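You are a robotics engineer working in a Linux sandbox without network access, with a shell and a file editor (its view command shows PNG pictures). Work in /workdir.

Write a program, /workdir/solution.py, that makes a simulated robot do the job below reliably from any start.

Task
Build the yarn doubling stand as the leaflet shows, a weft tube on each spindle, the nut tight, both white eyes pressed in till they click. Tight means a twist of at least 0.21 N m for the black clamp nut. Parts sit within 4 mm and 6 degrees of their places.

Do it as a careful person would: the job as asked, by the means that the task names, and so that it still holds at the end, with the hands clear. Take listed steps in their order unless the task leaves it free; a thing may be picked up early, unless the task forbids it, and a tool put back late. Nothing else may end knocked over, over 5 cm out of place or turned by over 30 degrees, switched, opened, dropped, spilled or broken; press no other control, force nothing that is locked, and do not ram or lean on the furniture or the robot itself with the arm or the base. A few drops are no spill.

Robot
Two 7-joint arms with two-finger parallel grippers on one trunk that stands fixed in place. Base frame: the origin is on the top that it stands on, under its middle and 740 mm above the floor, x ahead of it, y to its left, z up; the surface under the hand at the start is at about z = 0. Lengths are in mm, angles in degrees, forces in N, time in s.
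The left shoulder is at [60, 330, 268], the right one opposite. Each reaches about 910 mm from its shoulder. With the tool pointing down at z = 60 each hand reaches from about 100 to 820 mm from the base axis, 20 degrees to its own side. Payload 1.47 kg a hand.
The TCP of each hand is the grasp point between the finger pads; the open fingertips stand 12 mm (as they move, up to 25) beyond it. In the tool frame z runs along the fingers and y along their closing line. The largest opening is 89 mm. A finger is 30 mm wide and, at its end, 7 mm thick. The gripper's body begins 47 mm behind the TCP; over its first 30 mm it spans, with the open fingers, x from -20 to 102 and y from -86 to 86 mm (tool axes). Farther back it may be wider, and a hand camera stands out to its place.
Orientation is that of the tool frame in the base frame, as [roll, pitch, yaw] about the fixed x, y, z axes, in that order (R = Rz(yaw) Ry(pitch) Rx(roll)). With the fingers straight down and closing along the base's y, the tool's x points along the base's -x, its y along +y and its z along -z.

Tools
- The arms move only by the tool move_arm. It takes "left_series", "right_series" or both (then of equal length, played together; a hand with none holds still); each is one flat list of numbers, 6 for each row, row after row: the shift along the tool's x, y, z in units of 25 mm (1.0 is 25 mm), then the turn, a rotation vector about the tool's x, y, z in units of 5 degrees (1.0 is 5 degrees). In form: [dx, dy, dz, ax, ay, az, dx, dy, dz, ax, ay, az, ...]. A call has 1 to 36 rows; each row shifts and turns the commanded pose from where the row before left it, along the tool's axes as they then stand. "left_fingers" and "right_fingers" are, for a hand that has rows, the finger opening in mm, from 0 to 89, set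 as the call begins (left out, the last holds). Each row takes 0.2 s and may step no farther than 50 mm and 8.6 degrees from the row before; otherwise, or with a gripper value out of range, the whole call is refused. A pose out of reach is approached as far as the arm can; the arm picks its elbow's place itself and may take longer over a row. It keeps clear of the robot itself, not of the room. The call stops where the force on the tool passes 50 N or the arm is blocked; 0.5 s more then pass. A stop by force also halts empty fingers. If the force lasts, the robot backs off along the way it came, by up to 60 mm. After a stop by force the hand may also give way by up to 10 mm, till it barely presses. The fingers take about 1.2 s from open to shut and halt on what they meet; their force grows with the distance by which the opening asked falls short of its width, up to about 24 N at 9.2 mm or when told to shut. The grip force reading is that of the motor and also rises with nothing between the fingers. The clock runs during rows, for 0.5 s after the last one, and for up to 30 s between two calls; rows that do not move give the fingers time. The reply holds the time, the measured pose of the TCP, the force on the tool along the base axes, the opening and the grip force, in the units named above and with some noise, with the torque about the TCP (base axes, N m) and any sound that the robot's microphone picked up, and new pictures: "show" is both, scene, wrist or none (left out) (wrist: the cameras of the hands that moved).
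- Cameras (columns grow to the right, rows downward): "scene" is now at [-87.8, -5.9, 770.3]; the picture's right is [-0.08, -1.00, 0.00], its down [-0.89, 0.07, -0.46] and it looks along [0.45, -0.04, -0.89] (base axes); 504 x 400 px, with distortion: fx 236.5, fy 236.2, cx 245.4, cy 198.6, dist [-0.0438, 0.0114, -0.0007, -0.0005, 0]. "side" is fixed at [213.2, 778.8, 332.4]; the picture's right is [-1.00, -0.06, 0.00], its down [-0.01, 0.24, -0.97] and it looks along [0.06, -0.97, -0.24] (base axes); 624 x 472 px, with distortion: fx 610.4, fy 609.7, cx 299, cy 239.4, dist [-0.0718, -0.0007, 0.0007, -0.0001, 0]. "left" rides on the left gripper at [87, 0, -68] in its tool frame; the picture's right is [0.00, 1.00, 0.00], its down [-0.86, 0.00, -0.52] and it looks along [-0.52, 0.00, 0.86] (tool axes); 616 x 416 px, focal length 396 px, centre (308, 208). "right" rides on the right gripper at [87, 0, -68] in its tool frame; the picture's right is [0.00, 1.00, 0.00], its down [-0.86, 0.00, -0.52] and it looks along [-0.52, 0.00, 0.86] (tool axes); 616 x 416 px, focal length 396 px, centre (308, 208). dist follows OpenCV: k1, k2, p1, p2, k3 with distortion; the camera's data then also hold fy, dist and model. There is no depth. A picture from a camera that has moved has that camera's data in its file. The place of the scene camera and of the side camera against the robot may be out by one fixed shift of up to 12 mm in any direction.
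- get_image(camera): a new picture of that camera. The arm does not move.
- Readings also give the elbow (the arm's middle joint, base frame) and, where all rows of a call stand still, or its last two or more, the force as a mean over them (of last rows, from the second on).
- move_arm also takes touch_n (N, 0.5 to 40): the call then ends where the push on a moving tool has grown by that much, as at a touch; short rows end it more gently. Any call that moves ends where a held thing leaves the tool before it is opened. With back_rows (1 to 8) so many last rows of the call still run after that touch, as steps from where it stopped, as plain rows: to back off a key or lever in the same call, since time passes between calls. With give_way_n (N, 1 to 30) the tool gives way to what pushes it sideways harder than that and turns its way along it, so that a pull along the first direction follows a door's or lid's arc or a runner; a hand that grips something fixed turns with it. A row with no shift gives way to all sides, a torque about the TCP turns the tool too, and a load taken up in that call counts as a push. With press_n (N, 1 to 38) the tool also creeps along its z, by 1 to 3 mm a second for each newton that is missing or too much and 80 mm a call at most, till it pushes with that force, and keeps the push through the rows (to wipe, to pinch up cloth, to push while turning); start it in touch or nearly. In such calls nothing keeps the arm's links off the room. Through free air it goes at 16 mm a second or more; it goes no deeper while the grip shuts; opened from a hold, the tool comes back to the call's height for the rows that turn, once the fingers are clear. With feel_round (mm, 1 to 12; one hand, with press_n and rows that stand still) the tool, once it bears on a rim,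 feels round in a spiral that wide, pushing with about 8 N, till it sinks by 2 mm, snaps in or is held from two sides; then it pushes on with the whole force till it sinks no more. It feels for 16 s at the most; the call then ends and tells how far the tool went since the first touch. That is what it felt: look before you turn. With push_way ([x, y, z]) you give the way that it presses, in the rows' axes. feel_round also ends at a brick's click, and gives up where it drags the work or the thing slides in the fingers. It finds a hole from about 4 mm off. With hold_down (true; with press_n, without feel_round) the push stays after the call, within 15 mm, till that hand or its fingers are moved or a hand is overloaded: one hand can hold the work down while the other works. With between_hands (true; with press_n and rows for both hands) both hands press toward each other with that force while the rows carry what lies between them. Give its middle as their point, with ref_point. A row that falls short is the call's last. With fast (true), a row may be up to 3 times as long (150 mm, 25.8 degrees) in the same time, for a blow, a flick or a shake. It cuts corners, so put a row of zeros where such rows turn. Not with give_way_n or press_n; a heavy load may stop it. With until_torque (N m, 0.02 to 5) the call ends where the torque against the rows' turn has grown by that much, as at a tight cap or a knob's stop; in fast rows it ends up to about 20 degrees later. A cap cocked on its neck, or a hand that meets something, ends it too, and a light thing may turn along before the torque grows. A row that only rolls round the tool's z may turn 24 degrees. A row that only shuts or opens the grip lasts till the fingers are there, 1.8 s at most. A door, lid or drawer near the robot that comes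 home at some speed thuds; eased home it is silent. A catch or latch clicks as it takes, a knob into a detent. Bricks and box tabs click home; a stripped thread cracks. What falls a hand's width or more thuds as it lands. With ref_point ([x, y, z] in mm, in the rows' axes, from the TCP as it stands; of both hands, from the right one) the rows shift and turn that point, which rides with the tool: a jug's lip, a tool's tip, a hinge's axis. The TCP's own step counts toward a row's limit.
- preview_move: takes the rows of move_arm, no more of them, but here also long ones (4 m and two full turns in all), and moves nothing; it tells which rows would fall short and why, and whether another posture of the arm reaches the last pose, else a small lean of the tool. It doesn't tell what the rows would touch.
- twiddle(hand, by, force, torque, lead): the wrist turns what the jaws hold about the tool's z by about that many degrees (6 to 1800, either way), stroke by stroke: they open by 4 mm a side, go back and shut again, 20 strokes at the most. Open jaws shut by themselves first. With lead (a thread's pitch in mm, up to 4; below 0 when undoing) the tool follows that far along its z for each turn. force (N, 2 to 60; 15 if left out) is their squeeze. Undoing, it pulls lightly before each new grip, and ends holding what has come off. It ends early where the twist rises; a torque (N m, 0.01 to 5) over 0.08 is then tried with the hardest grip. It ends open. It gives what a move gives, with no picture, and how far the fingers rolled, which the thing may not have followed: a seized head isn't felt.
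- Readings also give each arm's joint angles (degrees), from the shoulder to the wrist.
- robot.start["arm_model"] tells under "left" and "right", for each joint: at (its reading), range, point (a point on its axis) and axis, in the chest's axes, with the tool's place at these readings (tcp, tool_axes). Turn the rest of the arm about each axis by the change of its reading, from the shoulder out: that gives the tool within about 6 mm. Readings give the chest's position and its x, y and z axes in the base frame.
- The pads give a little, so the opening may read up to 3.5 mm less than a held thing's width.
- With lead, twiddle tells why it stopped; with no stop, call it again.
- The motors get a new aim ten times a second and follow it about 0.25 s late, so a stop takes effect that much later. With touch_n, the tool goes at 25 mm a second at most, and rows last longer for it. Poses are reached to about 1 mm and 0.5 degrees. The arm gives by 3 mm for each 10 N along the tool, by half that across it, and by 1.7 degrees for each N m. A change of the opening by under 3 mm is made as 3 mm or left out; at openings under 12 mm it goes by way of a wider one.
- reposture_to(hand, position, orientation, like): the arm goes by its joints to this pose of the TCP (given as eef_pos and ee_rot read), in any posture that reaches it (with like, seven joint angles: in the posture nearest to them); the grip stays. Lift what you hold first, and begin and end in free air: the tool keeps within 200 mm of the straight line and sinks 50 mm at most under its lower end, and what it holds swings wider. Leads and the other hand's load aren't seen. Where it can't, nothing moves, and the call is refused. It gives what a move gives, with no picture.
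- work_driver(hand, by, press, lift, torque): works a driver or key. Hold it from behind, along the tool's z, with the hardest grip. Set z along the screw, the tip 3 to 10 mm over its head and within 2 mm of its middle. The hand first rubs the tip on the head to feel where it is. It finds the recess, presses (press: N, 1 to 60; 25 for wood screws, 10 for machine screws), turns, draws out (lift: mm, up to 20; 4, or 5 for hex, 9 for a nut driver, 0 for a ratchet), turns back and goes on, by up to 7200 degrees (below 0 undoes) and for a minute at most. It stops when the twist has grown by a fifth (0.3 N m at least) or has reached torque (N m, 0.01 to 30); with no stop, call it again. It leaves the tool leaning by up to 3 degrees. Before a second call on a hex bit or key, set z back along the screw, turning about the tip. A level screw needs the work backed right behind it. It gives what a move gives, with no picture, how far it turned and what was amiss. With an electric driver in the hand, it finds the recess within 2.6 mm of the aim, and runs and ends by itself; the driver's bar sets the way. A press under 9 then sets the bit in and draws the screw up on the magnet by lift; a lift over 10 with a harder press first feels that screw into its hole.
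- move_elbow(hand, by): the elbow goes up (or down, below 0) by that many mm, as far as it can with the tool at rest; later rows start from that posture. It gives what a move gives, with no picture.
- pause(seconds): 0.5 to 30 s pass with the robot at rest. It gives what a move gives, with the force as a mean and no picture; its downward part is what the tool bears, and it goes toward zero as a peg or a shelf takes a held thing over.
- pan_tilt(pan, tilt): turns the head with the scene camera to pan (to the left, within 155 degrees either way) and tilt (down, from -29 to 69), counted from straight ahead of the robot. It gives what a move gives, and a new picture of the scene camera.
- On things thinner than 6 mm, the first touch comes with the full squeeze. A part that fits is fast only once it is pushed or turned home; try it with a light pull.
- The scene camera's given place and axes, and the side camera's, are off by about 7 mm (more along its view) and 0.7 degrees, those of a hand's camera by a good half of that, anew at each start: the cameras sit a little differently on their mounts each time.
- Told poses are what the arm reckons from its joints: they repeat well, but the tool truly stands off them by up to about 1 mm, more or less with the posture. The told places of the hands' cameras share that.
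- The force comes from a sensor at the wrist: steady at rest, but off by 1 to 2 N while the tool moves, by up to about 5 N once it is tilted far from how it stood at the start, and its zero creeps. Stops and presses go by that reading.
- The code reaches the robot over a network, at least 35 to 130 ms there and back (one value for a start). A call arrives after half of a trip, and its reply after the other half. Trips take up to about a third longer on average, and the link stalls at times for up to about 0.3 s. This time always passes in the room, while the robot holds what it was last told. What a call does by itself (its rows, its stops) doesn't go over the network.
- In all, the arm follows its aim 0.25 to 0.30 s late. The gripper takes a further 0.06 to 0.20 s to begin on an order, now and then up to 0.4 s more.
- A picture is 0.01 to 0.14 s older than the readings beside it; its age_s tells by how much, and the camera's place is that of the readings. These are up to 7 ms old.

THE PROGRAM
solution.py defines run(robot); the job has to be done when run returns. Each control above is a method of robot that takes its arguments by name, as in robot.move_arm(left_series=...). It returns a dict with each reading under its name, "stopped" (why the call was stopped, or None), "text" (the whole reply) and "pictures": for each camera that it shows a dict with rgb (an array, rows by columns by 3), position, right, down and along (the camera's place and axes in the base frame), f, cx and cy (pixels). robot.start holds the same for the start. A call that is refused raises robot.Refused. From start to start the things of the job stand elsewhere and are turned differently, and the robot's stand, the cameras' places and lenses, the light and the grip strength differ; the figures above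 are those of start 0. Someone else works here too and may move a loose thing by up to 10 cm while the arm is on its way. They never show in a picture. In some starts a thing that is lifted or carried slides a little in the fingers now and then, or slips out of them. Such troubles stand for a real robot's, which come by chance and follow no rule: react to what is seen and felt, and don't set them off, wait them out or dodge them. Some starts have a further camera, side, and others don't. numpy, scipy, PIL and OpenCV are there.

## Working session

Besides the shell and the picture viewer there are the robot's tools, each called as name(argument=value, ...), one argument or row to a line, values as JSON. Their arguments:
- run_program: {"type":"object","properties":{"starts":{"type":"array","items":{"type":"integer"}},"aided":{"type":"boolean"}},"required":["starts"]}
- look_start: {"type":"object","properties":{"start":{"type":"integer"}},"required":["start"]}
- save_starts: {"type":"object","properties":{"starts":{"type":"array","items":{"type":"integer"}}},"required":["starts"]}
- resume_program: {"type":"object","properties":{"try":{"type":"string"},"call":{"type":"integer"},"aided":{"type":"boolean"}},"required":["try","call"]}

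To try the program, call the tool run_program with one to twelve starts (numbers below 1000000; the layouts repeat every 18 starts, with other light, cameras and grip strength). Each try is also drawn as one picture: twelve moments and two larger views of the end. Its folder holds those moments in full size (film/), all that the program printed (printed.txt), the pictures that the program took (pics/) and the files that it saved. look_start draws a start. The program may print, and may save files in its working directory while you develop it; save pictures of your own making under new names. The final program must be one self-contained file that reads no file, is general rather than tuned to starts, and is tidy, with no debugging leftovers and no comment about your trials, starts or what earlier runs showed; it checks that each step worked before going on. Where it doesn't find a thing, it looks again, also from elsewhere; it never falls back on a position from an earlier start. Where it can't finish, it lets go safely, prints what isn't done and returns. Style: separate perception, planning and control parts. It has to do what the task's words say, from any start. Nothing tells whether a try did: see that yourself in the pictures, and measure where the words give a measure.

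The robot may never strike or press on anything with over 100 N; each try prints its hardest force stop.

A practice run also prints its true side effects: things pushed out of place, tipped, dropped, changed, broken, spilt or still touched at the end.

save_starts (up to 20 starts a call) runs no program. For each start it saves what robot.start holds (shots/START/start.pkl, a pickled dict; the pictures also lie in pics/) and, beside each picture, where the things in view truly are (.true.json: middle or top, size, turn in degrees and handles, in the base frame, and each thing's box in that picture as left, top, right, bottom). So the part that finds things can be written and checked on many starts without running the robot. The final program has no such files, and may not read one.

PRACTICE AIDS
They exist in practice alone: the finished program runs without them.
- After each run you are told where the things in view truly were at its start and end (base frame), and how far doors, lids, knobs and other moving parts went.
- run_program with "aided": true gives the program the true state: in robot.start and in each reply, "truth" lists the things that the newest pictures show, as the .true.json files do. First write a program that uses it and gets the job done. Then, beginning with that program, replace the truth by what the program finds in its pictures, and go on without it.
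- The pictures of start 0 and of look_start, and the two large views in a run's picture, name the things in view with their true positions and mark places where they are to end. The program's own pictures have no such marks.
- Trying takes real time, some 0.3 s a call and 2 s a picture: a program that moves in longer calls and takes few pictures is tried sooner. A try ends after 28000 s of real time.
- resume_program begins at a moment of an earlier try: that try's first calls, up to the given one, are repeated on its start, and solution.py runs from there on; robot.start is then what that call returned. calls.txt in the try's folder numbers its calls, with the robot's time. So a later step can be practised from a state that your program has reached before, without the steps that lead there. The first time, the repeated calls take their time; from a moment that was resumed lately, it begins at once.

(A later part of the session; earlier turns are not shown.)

```bash
cd /workdir; cat src/c_plan.py
```

```text
# ======================================================================================
# Planning
# ======================================================================================

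TABLE, TRUNK = box((300, 0, -50), (2000, 2000, 100)), cylinder(50, 0, 800)


class Thing:
    """A thing on the table; once built in, it moves with the block."""

    def __init__(self, kind, pose, built=False):
        self.kind, self.shape, self.pose, self.built = kind, SHAPES[kind], pose, built

    def neck(self):
        """The point to look at: the middle, or near the top of what stands tall."""
        axis = self.pose[:3, 2]
        return self.pose[:3, 3] + axis * axis[2] * max(0, self.shape.half[2] - 25)


class Scene:
    """What is known to be on the table."""

    def __init__(self, shoulders):
        self.things = []
        self.fixtures = [TABLE, TRUNK] + [cylinder(62, 0, 330, point[:2]) for point in shoulders]

    def solids(self, *without):
        return self.fixtures + [solid for thing in self.things if thing not in without
                                for solid in thing.shape.at(thing.pose)]

    def loose(self, kind):
        return [thing for thing in self.things if thing.kind == kind and not thing.built]

    def missing(self, kind):
        return (2 if kind in ("spindle", "eye") else 1) - sum(t.kind == kind for t in self.things)

    def vacancies(self, kind, *without):
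        """The free places for a kind of part in the holders on the boards."""
        seat, spots = HOLDERS.get(kind, (None, ()))
        places = [Place(kind, seat, board, spot) for spot in spots for board in self.loose(seat.base)]
        taken = [thing.pose for thing in self.loose(kind) if thing not in without]
        return [place for place in places if all(apart(place.pose, pose) > 20 for pose in taken)]

    def add(self, thing):
        self.forget(thing)
        self.things.append(thing)

    def forget(self, *things):
        self.things = [thing for thing in self.things if thing not in things]

    def move_stand(self, block, pose):
        if pose[:3, 0] @ block.pose[:3, 0] < 0:
            pose = pose @ frame(rotation=turn(Z, 180))
        change = pose @ inverse(block.pose)
        for thing in self.things:
            if thing.built:
                thing.pose = change @ thing.pose


# A part's seat: the kind of thing that carries it, the height of its middle over that one's, how far
# it slides in, after how much of that it is surely on its way, its sideways play, within what height
# it has surely met the bottom, and how far it may stand proud till it is screwed or pressed home.
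Seat = namedtuple("Seat", "base height depth mouth play slack proud")
SEATS = {"spindle": Seat("block", 55, 22, 4, 1.2, 7, 0),
         "orange tube": Seat("spindle", -0.5, 98, 5, 2, 7, 0),
         "purple tube": Seat("spindle", -0.5, 98, 5, 2, 7, 0),
         "post": Seat("block", 95.5, 22, 4, 1.2, 7, 0),
         "bar": Seat("post", 82.5, 21, 12, 0.6, 2.6, 0),
         "nut": Seat("bar", 15.5, 10, 2, 0.7, 8.1, 5.7),
         "eye": Seat("bar", 8, 10, 3, 1.3, 6.9, 4.5)}
HOLDERS = {"spindle": (Seat("weft board", 68, 20, 4, 1.2, 7, 0), ((-40, 45), (40, 45))),
           "post": (Seat("fittings board", 108.5, 18, 4, 1.2, 7, 0), ((40, 75),)),
           "eye": (Seat("fittings board", 18, 10, 3, 1.3, 5, 0), ((10, -70), (60, -70)))}
SLENDER = ("spindle", "post")


def level(pose):
    return frame(pose[:3, 3], turn_onto(pose[:3, 2], Z) @ pose[:3, :3])


class Place:
    """Where one part belongs: its seat, at a spot on a base, and how far the work there has got."""

    def __init__(self, kind, seat, base, spot):
        self.kind, self.seat, self.base, self.spot = kind, seat, base, spot
        self.part, self.fast = None, not seat.proud

    @property
    def pose(self):
        """Upright, and straight under the point where the part first meets its base."""
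        rise = self.seat.depth - SHAPES[self.kind].half[2]
        mouth = self.base.pose @ frame((*self.spot, self.seat.height + rise))
        return shifted(level(mouth), -rise * Z)

    def height_of(self, pose):
        return pose[2, 3] - self.pose[2, 3]


def tool_down(yaw, lean=0.0):
    """Fingers down with the camera toward yaw; a lean tips the wrist away from the camera."""
    return turn(Z, yaw) @ turn(Y, -lean) @ np.diag([1.0, -1.0, -1.0])


class Kinematics:
    """One arm's joints, from the model that the robot tells."""

    def __init__(self, start, side):
        model = start["arm_model"][side]
        chest = frame(start["chest position"], np.array(start["chest axes"]).T)
        self.rest, self.limits = np.array(model["at"]), np.array(model["range"])
        self.points = carry(chest, model["point"])
        self.axes = unit(np.array(model["axis"]) @ chest[:3, :3].T)
        self.tool = reported_pose(start, side)
        self.shoulder = self.points[0]

    def chain(self, joints):
        """The tool's pose, and a point and the axis of each joint."""
        turns = turn(self.axes * (joints - self.rest)[:, None])
        rotation, shift, points, axes = np.eye(3), np.zeros(3), [], []
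        for step, point, axis in zip(turns, self.points, self.axes):
            points.append(rotation @ point + shift)
            axes.append(rotation @ axis)
            rotation = rotation @ step
            shift = points[-1] - rotation @ point
        return frame(shift, rotation) @ self.tool, np.array(points), np.array(axes)

    def heading(self, point):
        return bearing(np.asarray(point) - self.shoulder)

    def posture(self, pose):
        """Joint angles that reach a pose with the elbow up and room to spare, or None."""
        wrist = carry(pose, (0, 0, -245))
        if norm(wrist - self.shoulder) < 130:
            return None
        heading = self.heading(wrist)
        outward = turn(Z, heading) @ X
        forearm = unit(outward - 0.8 * Z)
        aside, under = pose[:3, 2] @ np.cross(Z, outward), pose[:3, 2] @ unit(-0.8 * outward - Z)
        roll = bearing((under, aside)) if pose[:3, 2] @ forearm < 0.95 else 0
        mirror = np.sign(self.axes[0, 2])
        joints, free = np.array([heading * mirror, -20, 0, 140, -roll * mirror, 60, 0.0]), [0, 1, 3, 4, 5, 6]
        tool, _, axes = self.chain(joints)
        left = tool[:3, :3].T @ pose[:3, :3]
        twist = bearing((left[0, 0] + left[1, 1], left[1, 0] - left[0, 1]))
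        joints[6] = twist * np.sign(axes[6] @ tool[:3, 2])
        for _ in range(30):
            tool, points, axes = self.chain(joints)
            error = difference(pose, tool) * (1, 1, 1, 3.5, 3.5, 3.5)
            if norm(error) < 0.3:
                joints[[4, 6]] = wrap(joints[[4, 6]])
                room = np.minimum(joints - self.limits[:, 0], self.limits[:, 1] - joints)
                return joints if (room > (10, 5, 10, 3, 10, 5, 12)).all() else None
            slopes = np.c_[np.cross(axes, tool[:3, 3] - points), 200 * axes][free]
            step = np.degrees(np.linalg.solve(slopes @ slopes.T + 20 * np.eye(6), slopes @ error))
            joints[free] += step * min(1, 25 / abs(step).max())
        return None

    def links(self, joints):
        """Cylinders round the upper arm, the forearm and the wrist."""
        points, solids = self.chain(joints)[1], []
        for a, b, radius in ((1, 3, 70), (3, 4, 65), (4, 6, 55)):
            way = points[b] - points[a]
            solids.append(Solid(frame(points[a] + way / 2, turn_onto(Z, way)),
                                (radius, radius, norm(way) / 2 + 40), True))
        return solids


def reported_pose(reply, side):
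    rotation = Rotation.from_euler("xyz", reply[side + "_ee_rot"], degrees=True).as_matrix()
    return frame(reply[side + "_eef_pos"], rotation)


class Body:
    """Points on a hand and its load in the tool's frame, each with the gap that it has to keep."""

    HAND = np.vstack([solid.skin(13) for solid in HAND_SOLIDS])

    def __init__(self, opening, load=None, spare=0.0):
        fingers = finger_solids(opening)
        self.groups = [(np.vstack([s.skin(5) for s in fingers[0:2] + fingers[4:6]]), 0.8 + spare),
                       (np.vstack([s.skin(11) for s in fingers[2:4] + fingers[6:8]]), 4 + spare),
                       (self.HAND, 7 + spare)]
        if load is not None:
            self.groups.append((load, 0.8 + spare))
        self.balls = [(p.mean(0), norm(p - p.mean(0)).max()) for p, _ in self.groups]

    def room(self, pose, obstacles, enough=6.0):
        """The least gap to the obstacles beyond what is needed; negative where it is too small."""
        for (points, gap), (middle, radius) in zip(self.groups, self.balls):
            points, middle = carry(pose, points), carry(pose, middle)
            for solid in obstacles:
                if solid.distance(middle) < radius + gap + enough:
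                    enough = min(enough, solid.distance(points).min() - gap)
                    if enough < 0:
                        return enough
        return enough

    def clears(self, poses, obstacles):
        return all(self.room(pose, obstacles, 0.0) >= 0 for pose in poses)


def leg(start, goal, step=40.0, twist=None):
    """Poses along a straight line; twist picks the way round for the turn about the tool's z."""
    swing = turn_onto(start[:3, 2], goal[:3, 2])
    roll = bearing((swing @ start[:3, :3]).T @ goal[:3, 0])
    if twist is not None:
        roll = twist + wrap(roll - twist)
    shift, swing = goal[:3, 3] - start[:3, 3], turn_vector(swing)
    count = int(np.ceil(max(norm(shift) / step, (norm(swing) + abs(roll)) / 8, 1)))
    return [frame(start[:3, 3] + s * shift, turn(swing, s) @ start[:3, :3] @ turn(Z, s * roll))
            for s in np.linspace(0, 1, count + 1)[1:]]


def route(kinematics, joints, start, goal, body, obstacles):
    """A clear way for the tool, straight or over the top, or None."""
    end = kinematics.posture(goal)
    if end is None:
        return None
    twist = (end[6] - joints[6]) * np.sign(kinematics.axes[6] @ kinematics.tool[:3, 2])
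    top = max(start[2, 3], goal[2, 3])
    for height in [None, *np.arange(top, max(top + 1, 470), 30)]:
        if height is None:
            path = leg(start, goal, 30, twist)
        else:
            up, over = (shifted(pose, (height - pose[2, 3]) * Z) for pose in (start, goal))
            path = leg(start, up, 30) + leg(up, over, 30, twist) + leg(over, goal, 30)
        if body.clears(path[1:-2], obstacles):
            return path
    return None


def plan_views(kinematics, point, body, obstacles, screens, nearest, offset):
    """Two poses of the tool from which the camera sees a point from different sides."""
    heading, chosen = kinematics.heading(point), []
    ways = sorted((distance + 3 * abs(lean) + 0.6 * abs(abs(side) - 45), distance, lean, side + offset)
                  for distance in nearest + np.array((0, 40, 90, 150, 220)) for lean in (0, -12, -24, 12, 24)
                  for side in (-135, -90, -45, -20, 20, 45, 90, 135))
    for _, distance, lean, side in ways:
        rotation = tool_down(heading + side, lean)
        eye = point - rotation @ CAMERA_ALONG * distance
        tool = frame(eye - rotation @ CAMERA_MOUNT[:3, 3], rotation)
        if (all(angle_between(eye - point, other - point) > 30 for other, _, _ in chosen)
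                and not any(solid.hides(point[None] + 0.15 * (eye - point), eye, 10)[0]
                            for solid in screens)
                and body.clears([tool], obstacles)):
            joints = kinematics.posture(tool)
            if joints is not None:
                chosen.append((eye, joints[6], tool))
            if len(chosen) == 2:
                break
    return [tool for _, _, tool in sorted(chosen, key=lambda way: -abs(way[1]))]


class Grip:
    """How a part is held from above: its width, the level of the fingertips on it, the level up to
    which it has that width, and the turn about its axis after which it looks the same."""

    def __init__(self, width, tip, top, symmetry):
        self.width, self.tip, self.top, self.symmetry = width, tip, top, symmetry

    def spins(self):
        return [frame(rotation=turn(Z, angle)) for angle in range(0, 360, self.symmetry)]

    def tool(self, lean=0.0, aside=0.0, higher=0.0):
        """The tool's pose in the part's frame."""
        return frame((0, 0, self.tip + higher), tool_down(0, lean)) @ frame(
            (aside, 0, -fingertip(self.width)))


GRIPS = {"spindle": Grip(8, 30, 58, 15), "post": Grip(22, 50, 78, 90), "bar": Grip(28, -5, 8, 180),
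         "orange tube": Grip(48, 5, 34, 15), "purple tube": Grip(48, 5, 34, 15),
         "nut": Grip(27, -3.5, 7.5, 10), "eye": Grip(22, 0, 8, 10)}

# How a part is held so that its top stays free for the other hand: the width there, and the levels
# between which the pads may lie.
LOW_GRIPS = {"spindle": (8, -55, 12), "post": (22, -95, 15), "orange tube": (48, -34, 1),
             "purple tube": (48, -34, 1), "bar": (28, -95, -28), "nut": (27, -3.5, 2),
             "eye": (11.4, -8.5, 0)}

ASIDES = (0, -6, 6, -11, 11)    # places across the width of the pads
Grasp = namedtuple("Grasp", "tool width opening")       # the tool's pose is in the part's frame


def purchase(tool, width, low, high):
    """How much of a part's axis between two levels surely lies between the pads."""
    points = carry(inverse(tool), np.arange(low, high, 0.25)[:, None] * Z)
    return 0.25 * ((abs(points[:, 0]) < 13) & (points[:, 2] < fingertip(width) - 1)).sum()


def well_held(kind, hold, width):
    """Whether a part that is held by its top can be built in without a new grip."""
    if kind == "nut":
        error = abs(hold[:3, 3] - inverse(GRIPS[kind].tool())[:3, 3])
        return hold[2, 2] < -0.997 and (error < (2, 2, 3)).all()
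    fingers = np.vstack([solid.skin(50) for solid in finger_solids(width)])
    return kind != "eye" or carry(inverse(hold), fingers)[:, 2].min() > -3.5


def top_grasps(kind):
    """Ways to take a standing part by its top: cost, the tool's pose in its frame, width."""
    grip = GRIPS[kind]
    asides = (0, -4, 4, -8, 8, -11, 11) + ((-18, 18, -28, 28) if kind == "bar" else ())
    for lean, aside, higher in itertools.product(range(-48, 49, 8), asides, (-4, -2, 0, 2, 4)):
        tool = grip.tool(lean, aside, higher)
        held = 8 if kind == "bar" else purchase(tool, grip.width, grip.tip, grip.top)
        cost = (0.6 * abs(lean) + 0.5 * abs(aside + 0.25 * lean) + 1.5 * abs(higher)
                + 30 / (held + 0.1) + (0 if well_held(kind, inverse(tool), grip.width) else 4))
        if held > 3:
            yield from ((cost, spin @ tool, grip.width) for spin in grip.spins())


def crosswise(kind, pose):
    """The turns with which the fingers come from above and close across a part as it lies: a frame
    whose z is the part's length, the tool's turn in that frame, its lean, the width and a cost."""
    axes = frame(rotation=turn(Y, 90 if kind == "bar" else 0))
    for angle, lean in itertools.product(range(0, 360, min(GRIPS[kind].symmetry, 90)),
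                                         range(-170, 181, 10)):
        slant = pose[2, :3] @ axes[:3, :3] @ tool_down(angle, lean)
        width = 16 if kind == "bar" and angle % 180 else GRIPS[kind].width
        if slant[2] < -0.64:
            yield axes, tool_down(angle, lean), lean, width, 20 * (norm(slant[:2]) + abs(slant[1]))


def low_grasps(kind, pose):
    """Ways to take a part by its lower end, to hand it over."""
    narrowest, low, high = LOW_GRIPS[kind]
    for (axes, rotation, lean, width, cost), aside in itertools.product(crosswise(kind, pose), ASIDES):
        if abs(lean) < 50:
            continue
        width, across = min(width, narrowest), abs(np.sin(np.radians(lean)))
        beyond = min(width / 2 - 1.1, 6) * (across > 0.7)
        tool = frame(rotation=rotation) @ frame((aside, 0, beyond - fingertip(width)))
        pad = carry(tool, box((0, 0, fingertip(width) - 20), (30, 0, 40)).skin(1))
        top = pad[norm(pad[:, :2]) < SHAPES[kind].half[1], 2].max()
        tool = shifted(tool, (high - 0.6 - across ** 2 - top) * Z)
        held = purchase(tool, width, low, high)
        if held > 1.5:
            yield cost + 80 / held, axes @ tool, width


def any_grasps(kind, pose):
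    """Ways to take a part about its middle, only to move it to a better spot."""
    grip = GRIPS[kind]
    low, high = (grip.tip, grip.top) if SHAPES[kind].reach < 20 else (-30, 30)
    for (axes, rotation, lean, width, cost), aside, share in itertools.product(
            crosswise(kind, pose), ASIDES, (0.3, 0.2, 0.1)):
        beyond = max(share * width, 2)
        tool = frame((0, 0, (low + high) / 2), rotation) @ frame((aside, 0, beyond - fingertip(width)))
        held = purchase(tool, width, low, high)
        yield cost + 0.1 * abs(lean) + 40 / held + 10 / beyond, axes @ tool, width


def plan_grasp(kinematics, pose, ways, obstacles, usable=bool):
    """The best of the ways to take a part that the hand has room and reach for, or None."""
    best, least, body = None, np.inf, cache(Body)
    for cost, local, width in sorted(ways, key=lambda way: way[0]):
        if cost >= least:
            break
        way_in = [pose @ local @ frame((0, 0, -back)) for back in (0, 15, 35, 60)]
        shut = body(width).room(way_in[0], obstacles, 2.5) if way_in[0][2, 2] < -0.64 else -1
        joints = kinematics.posture(way_in[0]) if shut >= 0 else None
        if joints is None or abs(joints[6]) > 145 or cost + (joints[6] / 90) ** 2 >= least:
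            continue
        for extra in (14, 7) if kinematics.posture(way_in[-1]) is not None else ():
            room = min(shut, *(body(width + extra).room(p, obstacles, 2.5) for p in way_in))
            total = cost + (joints[6] / 90) ** 2 + 1.5 * (2.5 - room) + 0.2 * (14 - extra)
            grasp = Grasp(local, width, width + extra)
            if room >= 0 and total < least - 0.2 and usable(grasp):
                best, least = grasp, total
    return best


def stand_off(part, grasp, gap):
    """The tool's pose for a grasp, drawn back till the fingertips are a gap short of the part."""
    overlap = fingertip(18) - carry(inverse(grasp.tool), part.shape.skin)[:, 2].min()
    return part.pose @ grasp.tool @ frame((0, 0, -overlap - gap))


def plan_placing(kinematics, kind, hold, body, place, above, obstacles):
    """The turn about its axis with which a held part is best lowered to a place, or None."""
    ways = []
    for spin in GRIPS[kind].spins():
        tool = place @ spin @ inverse(hold)
        low, high = (kinematics.posture(shifted(tool, up * Z)) for up in (0, above))
        if low is not None and high is not None and body.clears([tool], obstacles):
            ways.append((abs(low[4:] - (0, 60, 0)).sum() + 5 * angle_between(tool[:3, 2], -Z), spin))
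    return min(ways, key=lambda way: way[0])[1] if ways else None


def plan_handover(giver, taker, kind, held):
    """Where the giver holds a part out, high between the arms, and the taker's grasp, or None."""
    grip, ways = GRIPS[kind], []
    middle = (giver.shoulder + taker.shoulder) / 2 + (330, 0, 110)
    taking = grip.tool(higher=max(0, LOW_GRIPS[kind][2] + 1 - grip.tip))

    def easiest(kinematics, part, tool):
        rated = []
        for spin in grip.spins():
            near, far = (kinematics.posture(part @ spin @ tool @ frame((0, 0, -back)))
                         for back in (0, 80))
            if all(joints is not None and 15 < joints[5] < 115 for joints in (near, far)):
                rated.append((abs(near[4:] - (0, 60, 0)).sum(), spin @ tool))
        return sorted(rated, key=lambda way: way[0])[:12]

    for rise, roll in itertools.product((0, 30, 60, 90), range(0, grip.symmetry, 30)):
        toward = bearing(taker.shoulder - giver.shoulder)
        part = frame(middle, turn(Z, toward) @ turn(Y, 90 - rise) @ turn(Z, roll))
        ways += [(a + b, part @ give, part @ take) for (a, give), (b, take) in itertools.product(
            easiest(giver, part, held.tool), easiest(taker, part, taking))]
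    body = Body(grip.width + 14)
    for _, give, take in sorted(ways, key=lambda way: way[0]):
        if body.clears([take], [s.at(give) for s in finger_solids(held.width + 14) + HAND_SOLIDS]):
            return give, Grasp(held.tool @ inverse(give) @ take, grip.width, grip.width + 14)
    return None


def resting_attitudes(kind, hold, found):
    """The turns in which to put down a held part: upright if it can stand, flat, or as it was found."""
    axis = SHAPES[kind].lengthwise
    held = tool_down(0) @ hold[:3, :3]
    ways = [turn_onto(held @ axis, held @ axis * (1, 1, 0)) @ held] if kind in SLENDER else []
    if kind != "spindle" and hold[2, 2] < -0.4:
        ways.insert(0, level(frame(rotation=held)))
    return [frame(rotation=turn(Z, yaw) @ way[:3, :3])
            for way in (*ways, found) for yaw in (0, 60, -60, 120, -120)]


def free_places(kinematics, obstacles, shape, attitude):
    """Poses on the table with room round them and in easy reach, the best first."""
    spots = np.array([kinematics.shoulder * (1, 1, 0) + turn(Z, heading) @ X * radius
                      for heading in range(-60, 61, 5) for radius in range(260, 421, 20)])
    shadows = spots[:, None] + carry(attitude, shape.skin[::5]) * (1, 1, 0) + 3 * Z
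    room = np.min([solid.distance(shadows).min(1) for solid in obstacles if solid is not TABLE], 0)
    return [shifted(attitude, spots[i] - shape.lowest(attitude) * Z)
            for i in np.argsort(abs(spots[:, 1]) / 20 - np.minimum(room, 60))[:20] if room[i] > 25]
```

```bash
cd /workdir; cat src/d_control.py; cat harness.py
```

```text
# ======================================================================================
# Control
# ======================================================================================

class Setback(Exception):
    """A step did not work out."""


class Hand:
    """One arm with its gripper and camera, and what it holds."""

    def __init__(self, robot, side):
        self.robot, self.side, self.reply = robot, side, robot.start
        self.kinematics, self.camera = Kinematics(robot.start, side), Camera()
        self.aim, self.sounds = self.pose, ""
        self.load, self.hold, self.width = None, None, None     # hold: the load's pose in the tool

    def reading(self, name):
        return np.array(self.reply[f"{self.side}_{name}"], float)

    @property
    def pose(self):
        return reported_pose(self.reply, self.side)

    @property
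    def opening(self):
        return float(self.reading("width"))

    @property
    def joints(self):
        return self.reading("joint angles")

    @property
    def force(self):
        return self.reading("ft_force")

    @property
    def stop(self):
        return self.reply["stopped"] or ""

    @property
    def load_pose(self):
        return self.pose @ self.hold

    def heard_click(self):
        return "snap" in self.sounds or "click" in self.sounds

    def body(self, spare):
        return Body(self.opening, self.load and carry(self.hold, self.load.shape.skin), spare)

    def solids(self):
        return self.kinematics.links(self.joints) + [
            solid.at(self.pose) for solid in finger_solids(self.opening) + HAND_SOLIDS]

    def call(self, control, **arguments):
        try:
            self.reply = getattr(self.robot, control)(**arguments)
        except self.robot.Refused as refusal:
            self.aim = self.pose
            raise Setback(f"the {self.side} arm refused a move ({refusal})") from None
        self.sounds += str(self.reply.get("heard", ""))
        if self.load and (self.opening < 0.5 * self.width or "left the tool" in self.stop):
            kind, self.load, self.aim = self.load.kind, None, self.pose
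            self.wait(fingers=self.width + 13)
            raise Setback(f"the {kind} slipped out of the fingers")

    def follow(self, path, fingers=None, **options):
        """Moves through the poses; tells whether something stopped the hand."""
        if fingers is not None:
            options[self.side + "_fingers"] = float(np.clip(fingers, 0, 89))
        while path:
            rows, path = [], leg(self.aim, path[0]) + path[1:]
            for pose in path[:36]:
                step, self.aim = inverse(self.aim) @ pose, pose
                rows += [*(step[:3, 3] / 25), *(turn_vector(step) / 5)]
            self.call("move_arm", **options, **{self.side + "_series": [float(v) for v in rows]})
            if self.stop:
                reached = min(path, key=lambda p: norm(difference(p, self.pose)))
                self.aim = frame(self.pose[:3, 3], reached)
                return True
            lag, path = difference(self.pose, self.aim), path[36:]
            if norm(self.force) < 3 and (norm(lag[:3]) > 2.5 or norm(lag[3:]) > 1.5):
                self.aim = self.pose
        return False

    def move(self, goal, step=30.0, **options):
        return self.follow(leg(self.aim, goal, step), **options)

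    def shift(self, by, step=30.0, **options):
        return self.move(shifted(self.aim, by), step, **options)

    def wait(self, rows=1, **options):
        return self.follow([self.aim] * rows, **options)

    def feel(self, by, force):
        """Shifts till the tool meets a force, slowly over the last stretch."""
        near = shifted(self.aim, by - min(norm(by), 14) * unit(by))
        return self.follow(leg(self.aim, near, 3) + leg(near, shifted(self.aim, by), 1), touch_n=force)

    def settle(self, goal, point=(0, 0, 0), within=0.25):
        """Brings a point of the tool's frame exactly over its place, against the joints' friction."""
        self.follow(leg(self.aim, goal, 5) + [goal], touch_n=8)
        for gain in (0.8, 0.6, 0.5, 0.5, 0.5):
            error = (carry(goal, point) - carry(self.pose, point)) * (1, 1, 0)
            if not within < norm(error) < 4:
                break
            self.shift(gain * error)

    def reposture(self, pose):
        """Goes to a pose by the joints, ending with the elbow up."""
        joints = self.kinematics.posture(pose)
        if joints is None:
            raise Setback(f"a pose is out of the {self.side} arm's reach")
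        angles = Rotation.from_matrix(pose[:3, :3]).as_euler("xyz", degrees=True)
        self.call("reposture_to", hand=self.side, position=pose[:3, 3].tolist(),
                  orientation=angles.tolist(), like=joints.tolist())
        self.aim = self.pose if self.stop else pose

    def raise_elbow(self):
        """Lifts an elbow that has drifted sideways."""
        if abs(self.joints[2]) > 35:
            self.call("move_elbow", hand=self.side, by=200)

    def look(self, past_load=False):
        self.wait(2, show="wrist")
        load = self.load.shape.at(self.hold) if past_load and self.load else ()
        return View(self.reply["pictures"][self.side], self.camera, self.pose, self.opening, load)

    def grip(self, part, width):
        """Shuts the fingers on a part, which they centre and square between them."""
        self.wait(fingers=0)
        self.wait(2)
        if abs(self.opening - width) > 3.5:
            self.wait(fingers=width + 12)
            raise Setback(f"the fingers did not get hold of the {part.kind}")
        hold = inverse(self.pose) @ part.pose
        squared = turn_onto(hold[:3, 2], hold[:3, 2] * (1, 0, 1)) if abs(hold[1, 2]) < 0.3 else np.eye(3)
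        self.load, self.width = part, self.opening
        self.hold = frame(hold[:3, 3] * (1, 0, 1), squared @ hold[:3, :3])

    def leave(self):
        """Counts the load as a thing of the scene again; gives it."""
        part, self.load = self.load, None
        part.pose = self.load_pose
        return part

    def release(self):
        part = self.leave()
        self.wait(fingers=self.width + 13)
        self.wait()
        return part

    def screw(self, torque):
        """Turns what stands between the fingers down its thread; tells whether it was tight."""
        self.call("twiddle", hand=self.side, by=900, lead=1.0, torque=torque, force=15)
        self.aim = self.pose
        return "torque" in self.stop and abs(self.reply["fingers rolled"]) < 45


# ---------------- development harness ----------------
import pickle, time, sys, traceback
np.set_printoptions(suppress=True,precision=2,linewidth=200)
_f=open('log.txt','w');REC=[];TAG=['']
def log(*a): print(*a,file=_f,flush=True)
KIND={'dark oak block':'block','steel spindle':'spindle','orange weft tube':'orange tube','purple weft tube':'purple tube','square post':'post','guide bar':'bar','black clamp nut':'nut','white thread eye':'eye','fittings board':'fittings board','weft board':'weft board'}
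def tposes(truth):
    o=[]
    for t in truth or []:
        if t['name'] in KIND:
            k=KIND[t['name']];c=np.array(t['centre'],float)
            if 'board' in k:c[2]=0
            elif t['tilt'] in (0,180): c[2]=np.mean(t['foot_top_z'])
            o.append((k,frame(c,turn(Z,t['yaw'])@turn(X,180 if t['tilt']>170 else 0)),t['tilt']))
    return o
class Spy:
    def __init__(s,r): s.r=r;s.start=r.start;s.Refused=r.Refused;s.n=0;s.truth=r.start.get('truth');s.keys=set(r.start);globals()['SPY']=s
    def __getattr__(s,name):
        def f(**k):
            try:o=getattr(s.r,name)(**k)
            except s.Refused as e: log('   #REFUSED',name,e);raise
            s.n+=1;s.truth=o.get('truth',s.truth)
            sd=k.get('hand') or ('left' if 'left_series' in k else 'right')
            a={x:(len(v)//6 if 'series' in x else v) for x,v in k.items() if x not in('like','orientation','position','hand','show')}
            ex={x:v for x,v in o.items() if x not in s.keys and 'allow' not in x and 'mean force' not in x and x!='truth' and not x.startswith('stopped')}
            a=' '.join(f"{x.split('_',1)[-1] if x.startswith(sd) else x}={np.round(v,2) if not isinstance(v,str) else v}" for x,v in a.items())
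            if sd+'_eef_pos' in o: log('   #%d'%s.n,o['time_s'],sd[0],name if name!='move_arm' else '',a,o[sd+'_eef_pos'],'F',o[sd+'_ft_force'],'w',o[sd+'_width'],(o['stopped'] or '').split('; the commanded')[0],ex or '','|T',o[sd+'_ft_torque'],o[sd+'_ee_rot'],np.round(o[sd+'_joint angles']).astype(int))
            else: log('   #%d'%s.n,name,o['text'][:200])
            return o
        return f
_look=Hand.look
def _spy_look(self,*a,**k):
    v=_look(self,*a,**k);c=dict(self.reply['pictures'][self.side]);c['rgb']=cv2.imencode('.png',c['rgb'])[1]
    v.index=len(REC);log('   view',v.index,self.side,TAG[0])
    REC.append(dict(pic=c,tag=TAG[0],side=self.side,p=v.tool[:3,3],R=v.tool[:3,:3],w=v.opening,truth=SPY.truth,mount=self.camera.mount,call=SPY.n))
    return v
Hand.look=_spy_look
def tlog(*kinds): log('TRUTH',' '.join(f"{t['name'].split()[-1]} {t['centre']} y{t['yaw']} t{t['tilt']} {t['foot_top_z']}".replace('.0','') for t in SPY.truth or [] if KIND.get(t['name']) in kinds))
_run=run
def run(robot):
    try:_run(Spy(robot))
    except Exception: log(traceback.format_exc());raise
    finally: pickle.dump((robot.start.get('truth'),REC),open('rec.pkl','wb'))
import functools
def _near(kind,P):
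    c=[t for t in SPY.truth or [] if KIND.get(t['name'])==kind]
    if not c: return ''
    t=min(c,key=lambda t:norm(np.array(t['centre'])-P[:3,3]));return f"err {(P[:3,3]-t['centre']).round(1)} tilt {t['tilt']}"
def _d(kind,P): return f"{kind} {P[:3,3].round(1)} tilt {angle_between(P[:3,2],Z):.1f} {_near(kind,P)}"
_LAST=[0];SCENES={}
def _keep(f):
    def g(*a,**k): r=f(*a,**k);_LAST[0]=r if np.isscalar(r) else r[0];return r
    return g
rating=_keep(rating);best_fit=_keep(best_fit);fit_widely=_keep(fit_widely)
def _trace(cls,name,after=None):
    f=getattr(cls,name)
    def g(self,*a,**k):
        old=TAG[0];TAG[0]=name if name!='check_hold' else 'hold '+a[0].load.kind
        if name in('pick','let_go','survey'): SCENES[SPY.n]=([(t.kind,t.pose,t.built) for t in self.scene.things],[(x.pose,x.half,x.round) for x in self.scene.fixtures]);pickle.dump(SCENES,open('scenes.pkl','wb'))
        if not after: log('>',name,'#%d'%SPY.n,*[getattr(x,'kind',x) for x in a if isinstance(x,(str,int,Place))])
        try: r=f(self,*a,**k)
        except Setback as e:
            if not hasattr(e,'seen'): e.seen=1;log('!! SETBACK #%d'%SPY.n,name,e)
            raise
        finally: TAG[0]=old
        if after: log('=',name,'#%d v%d'%(SPY.n,len(REC)-1),after(self,r,*a))
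        return r
    setattr(cls,name,g)
def _hold(s,v,h,*a):
    REC[-1]['hold']=h.hold
    return f"{h.hold[:3,3].round(1)} {np.degrees(h.hold[:2,2]).round(1)} r{rating(h.load.shape,h.load_pose,[v],s.scene.solids()):.2f} w{h.opening} {_near(h.load.kind,h.load_pose)}"
for _n in 'survey pick hand_over put_down sight_block'.split(): _trace(Workbench,_n)
for _n in 'install tighten click_in let_go'.split(): _trace(Assembly,_n)
_trace(Workbench,'calibrate',lambda s,r,h,*a:f"{difference(h.camera.mount,CAMERA_MOUNT)} {_d('block',s.block.pose)} r{_LAST[0]:.2f}")
_trace(Workbench,'take_stock',lambda s,r,*a:str([k for k in SHAPES if s.scene.missing(k)])+' '.join(f"{t.kind[:4]}{t.pose[:3,3].round().astype(int)}" for t in s.scene.things if not t.built))
_trace(Workbench,'inspect',lambda s,r,h,p,*a:f"{r} r{_LAST[0]:.2f} {_d(p.kind,p.pose)}")
_trace(Workbench,'close_in',lambda s,r,h,p,g,*a:f"r{_LAST[0]:.2f} lean {angle_between(g.tool[:3,2],-Z):.0f} open {g.opening-g.width:.0f} {_d(p.kind,p.pose)}")
_trace(Workbench,'check_hold',_hold)
_trace(Assembly,'line_up',lambda s,r,h,p,*a:f"r{_LAST[0]:.2f} {_d(p.base.kind,p.base.pose)}")
for _n in('enter','push_home'):_trace(Assembly,_n,lambda s,r,h,p,*a:f"{r} {(h.load_pose[:3,3]-p.pose[:3,3]).round(1)} F{h.force}")
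_trace(Assembly,'sits',lambda s,r,h,p,*a:f"{r} r{_LAST[0]:.2f} {difference(p.part.pose,p.pose).round(1)} {_d(p.kind,p.part.pose)}")
```

```bash
cd /workdir; cat src/e_job.py
```

```text
# ======================================================================================
# The job
# ======================================================================================

SEEN = 0.42             # the rating from which a thing counts as seen
NUT_TORQUE = 0.32
ATTEMPTS = 5


class Workbench:
    """Both hands and the scene: getting about, finding things, taking and leaving them."""

    def __init__(self, robot):
        self.hands = [Hand(robot, "left"), Hand(robot, "right")]
        self.scene = Scene([hand.kinematics.shoulder for hand in self.hands])
        self.block, self.overview = Thing("block", frame(rotation=turn(Z, 90)), built=True), []
        self.mirages = []

    def other(self, hand):
        return self.hands[hand is self.hands[0]]

    def obstacles(self, hand, *without):
        return self.scene.solids(*without) + self.other(hand).solids()

    @staticmethod
    def lookout(hand, out=420, ahead=370):
        """A pose high over the table on the hand's own side, with the camera looking down."""
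        return frame((ahead, out * np.sign(hand.kinematics.shoulder[1]), 330), tool_down(0, 20))

    def travel(self, hand, goal):
        for _ in range(3):
            paths = (route(hand.kinematics, hand.joints, hand.aim, goal, hand.body(spare),
                           self.obstacles(hand)) for spare in (12, 4, 0))
            path = next(filter(None, paths), None)
            if path is None:
                raise Setback(f"the {hand.side} hand found no clear way")
            if hand.follow(path):
                raise Setback(f"the {hand.side} hand was stopped on its way")
            hand.raise_elbow()
            if norm(difference(hand.pose, goal)) < 4:
                return
        raise Setback(f"the {hand.side} hand fell short of its goal")

    def back_off(self, hand, by=50):
        hand.move(hand.aim @ frame((0, 0, -by)), 8)

    def parked(self, hand):
        return norm(difference(hand.pose, self.lookout(hand))) < 10

    def park(self, hand):
        if not self.parked(hand):
            self.travel(hand, self.lookout(hand))

    def reposture(self, hand, goal):
        try:
            hand.reposture(goal)
        except Setback:
            self.travel(hand, goal)

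    def summon(self, hand):
        """Leaves the table to one hand, with its fingers open and out of the camera's way."""
        self.park(self.other(hand))
        if not hand.load and hand.opening < 85:
            hand.wait(fingers=89)

    def view_from(self, hand, pose):
        self.travel(hand, pose)
        return hand.look(past_load=True)

    def sweep(self, hand, attempt=0):
        """Views of the hand's half of the table; each attempt has other viewpoints."""
        self.summon(hand)
        ahead, outs = ((370, (420, 220, 20)), (310, (520, 320, 90)), (450, (500, 280, 60)))[attempt % 3]
        return [self.view_from(hand, self.lookout(hand, out, ahead)) for out in outs]

    def views_of(self, hand, point, screens, nearest, offset):
        self.summon(hand)
        poses = plan_views(hand.kinematics, point, hand.body(12), self.obstacles(hand), screens,
                           nearest, offset)
        if not poses:
            raise Setback(f"the {hand.side} hand found no place to look from")
        return [self.view_from(hand, pose) for pose in poses]

    def find_block(self, hand, views):
        """Finds the block, in the views or else from above, and moves the stand there."""
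        scene, block = self.scene, self.block
        stand = [thing for thing in scene.things if thing.built and thing is not block]
        riders = [solid for thing in stand for solid in thing.shape.at(inverse(block.pose) @ thing.pose)]
        for attempt in range(4):
            if attempt:
                views = self.sweep(hand, attempt)
            found = search("block", views, scene.solids(block, *stand), riders)
            if found and found[0][0] > 0.3:
                scene.add(block)
                scene.move_stand(block, found[0][1])
                return
        raise Setback("the block was not found")

    def sight_block(self, hand):
        self.find_block(hand, self.views_of(hand, self.block.neck(), (), 430, 0))

    def calibrate(self, hand, view):
        """Rolls the tool over the block at two heights to learn how its camera sits."""
        for _ in range(4):
            self.find_block(hand, [view])
            stations, middle = [], self.block.pose[:3, 3]
            for height, rolls in ((290, (0, -115, 115)), (155, (115, -115, 0))):
                poses = [frame(middle + height * Z, tool_down(hand.kinematics.heading(middle) + roll))
                         for roll in rolls]
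                self.travel(hand, poses[0])
                stations.append([])
                for pose in poses:
                    self.reposture(hand, pose)
                    stations[-1].append(hand.look())
            pose, worst = calibrate(hand.camera, self.block.pose, stations)
            if worst > 0.6:
                self.scene.move_stand(self.block, level(pose))
                return
            hand.camera.mount = CAMERA_MOUNT
            view = self.view_from(hand, self.lookout(hand, 20))
        raise Setback(f"the {hand.side} camera could not be calibrated")

    def note(self, kind, found):
        """Adds the best of the finds to the scene, except where that kind was looked for in vain."""
        for merit, pose in found:
            known = [t for t in self.scene.things + self.mirages if t.kind == kind]
            if merit > SEEN and self.scene.missing(kind) and all(apart(pose, t.pose) > 12 for t in known):
                self.scene.add(Thing(kind, pose))

    def take_stock(self, views):
        """Adds to the scene what it lacks and the views show: first in the holders, then all over."""
        scene, self.overview = self.scene, views
        for kind in ("orange tube", "purple tube", "fittings board", "weft board"):
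            if scene.missing(kind):
                self.note(kind, search(kind, views, scene.solids()))
        for kind in HOLDERS:
            poses = [place.pose for place in scene.vacancies(kind)]
            self.note(kind, search_at(kind, poses, views, scene.solids()))
        for kind in ("bar", "nut", "eye", *SLENDER):
            if scene.missing(kind):
                self.note(kind, search(kind, views, scene.solids()))

    def prepare(self):
        for hand in self.hands:
            hand.shift(80 * Z, fingers=89)
        for hand in self.hands:
            self.reposture(hand, self.lookout(hand))
        views = []
        for hand in self.hands:
            self.calibrate(hand, self.view_from(hand, self.lookout(hand, 20)))
            views += self.sweep(hand)
            self.park(hand)
        self.scene.fixtures += find_leaflet(views)
        self.take_stock(views)

    def survey(self, attempt):
        """Forgets where the loose things were, and looks for them all anew."""
        views = [view for hand in self.hands for view in self.sweep(hand, attempt)]
        self.scene.forget(*(thing for thing in self.scene.things if not thing.built))
        self.find_block(self.hands[1], views)
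        self.take_stock(views)

    def inspect(self, hand, part, offset):
        """Measures a loose part from near by; tells whether it is there."""
        solids, standing = self.scene.solids(part), abs(part.pose[2, 2]) > 0.9
        nearest = 240 if part.kind in SLENDER and not standing else 170
        views = self.views_of(hand, part.neck(), solids, nearest, offset)
        if part.kind in SLENDER and standing:
            merit, pose = fit_widely(part.shape, part.pose, views, trust(3, 1), solids, 2)
        else:
            vacant = [place.pose for place in self.scene.vacancies(part.kind, part)]
            merit, pose = measure(part.kind, part.pose, vacant, views, solids)
        if merit > SEEN:
            part.pose = pose
        return merit > SEEN

    def locate(self, place, attempt):
        """A loose part for a place, exactly measured, and the hand that is next to it."""
        self.mirages = []
        for again in range(4):
            if again or self.scene.missing(place.kind):
                self.survey(again)
            for part in sorted(self.scene.loose(place.kind),
                               key=lambda thing: (thing is not place.part, -thing.pose[0, 3])):
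                hand = self.hands[int(part.pose[1, 3] < 0)]
                if self.inspect(hand, part, 15 * ((attempt + again + 1) % 3 - 1)):
                    return hand, part
                self.mirages += [part] if again else []
        raise Setback(f"no loose {place.kind} was found")

    def close_in(self, hand, part, grasp, screens):
        """From a little way off, looks once more, moves the fingers round the part and shuts them."""
        view = hand.look()
        pose = fit(part.shape, part.pose, [view], trust((1, 1, 0.3), 0.5, view.tool), screens)
        if rating(part.shape, pose, [view], screens) < 0.25:
            raise Setback(f"the {part.kind} was no longer in its place")
        part.pose, goal = pose, pose @ grasp.tool
        way = goal[:3, 2] * ((goal[:3, 3] - hand.aim[:3, 3]) @ goal[:3, 2])
        hand.move(shifted(goal, -way))
        if hand.feel(way, 4):
            if norm(difference(hand.pose, goal)[:3]) > 3:
                raise Setback(f"the fingers met something beside the {part.kind}")
            self.back_off(hand, 1)
        else:
            hand.settle(goal, within=0.6)
        hand.grip(part, grasp.width)

    def check_hold(self, hand):
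        """Measures how the part sits in the fingers; gives the view."""
        view = hand.look()
        hand.hold = inverse(view.tool) @ track(hand.load.shape, hand.load_pose, view, self.scene.solids())
        return view

    def lift(self, hand, by):
        """Draws the held part clear, and lets go of it where it is caught."""
        if hand.shift(by, 4, touch_n=10):
            part = hand.release()
            self.scene.add(part)
            raise Setback(f"the {part.kind} caught on something")

    def pick(self, hand, part, ways, usable=bool):
        """Takes a part in the best of the ways; tells whether there was room for one."""
        self.park(self.other(hand))
        grasp = plan_grasp(hand.kinematics, part.pose, ways, self.obstacles(hand, part), usable)
        if grasp is None:
            return False
        hand.wait(fingers=grasp.opening)
        self.travel(hand, stand_off(part, grasp, 18))
        self.close_in(hand, part, grasp, self.scene.solids(part))
        self.scene.forget(part)
        self.check_hold(hand)
        self.lift(hand, 45 * (part.pose[:3, 2] if part.pose[2, 2] > 0.995 else Z))
        self.check_hold(hand)
        return True

    def plan_handover(self, giver, kind, grasp):
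        return plan_handover(giver.kinematics, self.other(giver).kinematics, kind, grasp)

    def hand_over(self, giver):
        """Passes a part that is held by its lower end to the other hand, which takes its top."""
        taker, part = self.other(giver), giver.load
        plan = self.plan_handover(giver, part.kind, Grasp(inverse(giver.hold), giver.width, None))
        if plan is None:
            raise Setback(f"the {part.kind} cannot be handed over")
        meeting, grasp = plan
        self.travel(giver, self.lookout(giver, 220))
        self.travel(giver, meeting)
        self.check_hold(giver)
        part.pose = giver.load_pose
        taker.wait(fingers=grasp.opening)
        self.travel(taker, stand_off(part, grasp, 70))
        taker.move(stand_off(part, grasp, 12), 10)
        self.close_in(taker, part, grasp, [s.at(giver.pose) for s in finger_solids(giver.opening)])
        giver.release()
        self.back_off(giver, 80)
        self.park(giver)
        self.check_hold(taker)
        self.travel(taker, self.lookout(taker, 220))
        return taker

    def put_down(self, hand):
        """Sets the held part down on a free spot of the table."""
        part = hand.load
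        places = (pose for attitude in resting_attitudes(part.kind, hand.hold, part.pose)
                  for pose in free_places(hand.kinematics, self.obstacles(hand), part.shape, attitude)
                  if bare(self.overview, part.shape, pose))
        for place in places:
            spin = plan_placing(hand.kinematics, part.kind, hand.hold, Body(hand.width + 13),
                                shifted(place, Z), 45, self.obstacles(hand))
            if spin is not None:
                self.travel(hand, shifted(place @ spin @ inverse(hand.hold), 45 * Z))
                hand.feel(-52 * Z, 3)
                self.scene.add(hand.release())
                self.back_off(hand, 70)
                return
        raise Setback(f"there is no room to put the {part.kind} down")

    def fetch(self, place, attempt):
        """Gets a loose part for a place into a hand, held squarely by its top; gives that hand."""
        kind = place.kind
        for _ in range(4):
            hand, part = self.locate(place, attempt)
            place.part = part
            by_top = part.pose[2, 2] > 0.4 and self.pick(hand, part, top_grasps(kind))
            if not by_top and self.pick(hand, part, low_grasps(kind, part.pose),
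                                        partial(self.plan_handover, hand, kind)):
                hand, by_top = self.hand_over(hand), True
            if by_top and well_held(kind, hand.hold, hand.width):
                return hand
            if not (by_top or self.pick(hand, part, any_grasps(kind, part.pose))):
                hand = self.other(hand)
                if not self.pick(hand, part, any_grasps(kind, part.pose)):
                    break
            self.put_down(hand)
        raise Setback(f"there is no room to take hold of the {kind}")


class Assembly:
    """The leaflet's steps."""

    # Where to try a seat's mouth, in units of its play, along and across the camera's line of sight.
    TRIES = np.array([(0, 0), (1, 0), (-1, 0), (0, 1), (0, -1), (0, 0), (2, 0), (-2, 0), (1.2, 1),
                      (-1.2, -1), (1.2, -1), (-1.2, 1), (3, 0), (-3, 0)])

    def __init__(self, bench):
        self.bench, self.scene, self.fitted = bench, bench.scene, {}

    def line_up(self, hand, place):
        """Carries the held part over its seat and measures both; gives the part's turn there."""
        bench, base = self.bench, place.base
        above, aside = place.seat.depth + 30, 36 * (hand.load.shape.half[0] > 20)
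        for _ in range(3):
            spin = plan_placing(hand.kinematics, place.kind, hand.hold, Body(hand.width + 13),
                                place.pose, above, bench.obstacles(hand, base))
            if spin is None:
                raise Setback(f"the seat of the {place.kind} is out of reach")
            tool = shifted(place.pose @ spin @ inverse(hand.hold), above * Z)
            bench.travel(hand, tool @ frame((0, aside, 0)))
            views = [bench.check_hold(hand)]
            screens = self.scene.solids(base) + hand.load.shape.at(hand.load_pose)
            pose = fit(base.shape, base.pose, views, trust((5, 5, 0.5), (0.02, 0.02, 2)), screens)
            if rating(base.shape, pose, views, screens) > 0.25:
                base.pose = pose
                return spin
            bench.sight_block(hand)
        raise Setback(f"the seat of the {place.kind} was not seen")

    def enter(self, hand, place, spin):
        """Feels for the mouth of the seat; tells whether the held part went in."""
        foot, seat = -hand.load.shape.half * Z, place.seat
        for offset in seat.play * self.TRIES:
            for _ in range(3):
                hold = hand.hold
                tool = shifted(place.pose @ spin @ inverse(hold), (seat.depth + 4) * Z)
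                hand.settle(shifted(tool, turn(Z, bearing(tool[:3, 0]))[:, :2] @ offset), carry(hold, foot))
                self.bench.check_hold(hand)
                if norm(carry(hand.hold, foot) - carry(hold, foot)) < 0.6:
                    break
            hand.shift(-(seat.mouth + 7) * Z, 0.7, touch_n=5)
            inside = seat.depth - place.height_of(hand.load_pose)
            if inside > seat.mouth:
                return True
            hand.shift(max(inside + 4, 2) * Z, 2)
        return False

    def push_home(self, hand, place):
        """Slides the held part down its seat; tells whether it met the bottom."""
        for force, twist in ((7, 2), (10, -4), (12, 2), (15, 0)):
            met = hand.feel((-place.height_of(hand.load_pose) - 7) * Z, force)
            self.bench.check_hold(hand)
            height = place.height_of(hand.load_pose)
            if height < -5 or (met and height < place.seat.slack):
                return met
            hand.move(nudged(hand.aim, np.r_[0.15 * hand.force[:2], 2, 0, 0, twist]))
        return False

    def insert(self, hand, place):
        """Brings the held part into its seat, as far as a light push takes it."""
        for again in range(2):
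            if again:
                self.bench.sight_block(hand)
            hand.sounds = ""
            if self.enter(hand, place, self.line_up(hand, place)) and self.push_home(hand, place):
                self.scene.add(hand.leave() if place.kind == "nut" else hand.release())
                place.fast = place.fast or (place.kind == "eye" and hand.heard_click())
                return
            self.bench.lift(hand, (place.seat.depth + 30 - place.height_of(hand.load_pose)) * Z)
        raise Setback(f"the {place.kind} did not go into its seat")

    def tighten(self, hand, place):
        """Runs the nut down till the torque is reached, and reached again without further turn."""
        grip, axis = GRIPS["nut"], place.pose[:3, 3] * (1, 1, 0)
        tool = frame(carry(place.part.pose, grip.tool()[:3, 3]), tool_down(hand.kinematics.heading(axis)))
        if apart(hand.pose, tool) > 3:
            hand.wait(fingers=grip.width + 14)
            self.bench.travel(hand, shifted(tool, 35 * Z))
            hand.feel(-35 * Z, 3)
        for _ in range(7):
            if hand.screw(NUT_TORQUE):
                self.bench.back_off(hand, 70)
                return
            if hand.pose[2, 3] < (place.pose @ grip.tool())[2, 3] - 4:
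                break
            hand.settle(frame(axis + hand.pose[2, 3] * Z, tool_down(bearing(hand.pose[:3, 0]))), within=0.6)
        raise Setback("the nut did not come tight")

    def click_in(self, hand, eye):
        """Presses on the eye's head with shut fingers till it clicks."""
        top = carry(eye.pose, eye.shape.half * Z)
        hand.wait(fingers=0)
        self.bench.travel(hand, frame(top + (fingertip(0) + 14) * Z,
                                      tool_down(hand.kinematics.heading(top))))
        rest, hand.sounds = hand.force[2], ""
        hand.feel(-20 * Z, 3)
        for _ in range(25):
            if hand.heard_click() or hand.force[2] - rest > 30:
                break
            hand.shift(-1.5 * Z, 0.5)
        hand.shift(45 * Z, 3)
        if not hand.heard_click():
            raise Setback("the eye did not click")

    def sits(self, hand, place, proud=0.0):
        """Looks at a place from near by; tells whether its part is in it, or that much above it."""
        part = place.part
        for offset in (0, 30):
            if offset:
                self.bench.sight_block(hand)
            screens = self.scene.solids(part)
            views = self.bench.views_of(hand, Thing(part.kind, place.pose).neck(), screens, 170, offset)
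            merit, pose = max((fit_widely(part.shape, shifted(place.pose, up * Z), views, trust(3, 2),
                                          screens, 1.5) for up in (0, 5)), key=lambda item: item[0])
            if merit > SEEN and looks_like(part.shape, pose, views, screens):
                part.pose, error = pose, difference(pose, place.pose)
                self.scene.add(part)
                if norm(error[:2]) < 3.5 and error[2] < 2.5 + proud and norm(error[3:5]) < 5 + proud:
                    return True
        return False

    def install(self, place, attempt):
        bench, proud = self.bench, place.seat.proud
        hand = bench.hands[int(place.pose[1, 3] < 0)]
        if not (place.part and self.sits(hand, place, proud)):
            hand = bench.fetch(place, attempt)
            self.insert(hand, place)
            if place.kind != "nut":
                bench.back_off(hand, 70)
            if place.kind == "eye" and not place.fast and not self.sits(hand, place, proud):
                raise Setback("the eye is not in its hole")
        if not place.fast and place.kind == "nut":
            self.tighten(hand, place)
        elif not place.fast:
            self.click_in(hand, place.part)
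        place.fast = True
        if not self.sits(hand, place):
            raise Setback(f"the {place.kind} does not sit in its place")

    def let_go(self):
        """Frees both hands, putting what they hold back in its holder or on the table; parks them."""
        bench = self.bench
        for hand in sorted(bench.hands, key=lambda hand: bool(hand.load)):
            with suppress(Setback):
                if hand.load and hand.load.kind in SLENDER and hand.hold[2, 2] < -0.7:
                    for place in self.scene.vacancies(hand.load.kind)[:1]:
                        self.insert(hand, place)
            with suppress(Setback):
                if not bench.parked(hand):
                    bench.back_off(hand, 45)
                if hand.load:
                    bench.park(hand)
                    bench.put_down(hand)
            with suppress(Setback):
                bench.park(hand)

    def step(self, kind, end):
        """Builds in one part, at an end of the block (1 or -1) or in its middle (0)."""
        carrier = SEATS[kind].base
        base = self.fitted.get((carrier, end)) or self.fitted.get((carrier, 0), self.bench.block)
        place = Place(kind, SEATS[kind], base, (0 if carrier == "spindle" else end * PITCH, 0))
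        for attempt in range(ATTEMPTS):
            try:
                self.install(place, attempt)
                self.fitted[kind, end], place.part.built = place.part, True
                return
            except Setback as setback:
                print(f"Setback: {setback}.")
                self.let_go()
        raise Setback(f"the {kind} could not be fitted")


def run(robot):
    bench = Workbench(robot)
    assembly = Assembly(bench)
    steps = [("spindle", -1), ("spindle", 1), ("purple tube", -1), ("orange tube", 1), ("post", 0),
             ("bar", 0), ("nut", 0), ("eye", 1), ("eye", -1)]
    try:
        bench.prepare()
        while steps:
            assembly.step(*steps[0])
            steps.pop(0)
        print("The stand is built.")
    except Setback as setback:
        print(f"Stopped, as {setback}. Not done: {', '.join(kind for kind, _ in steps)}.")
    assembly.let_go()
```

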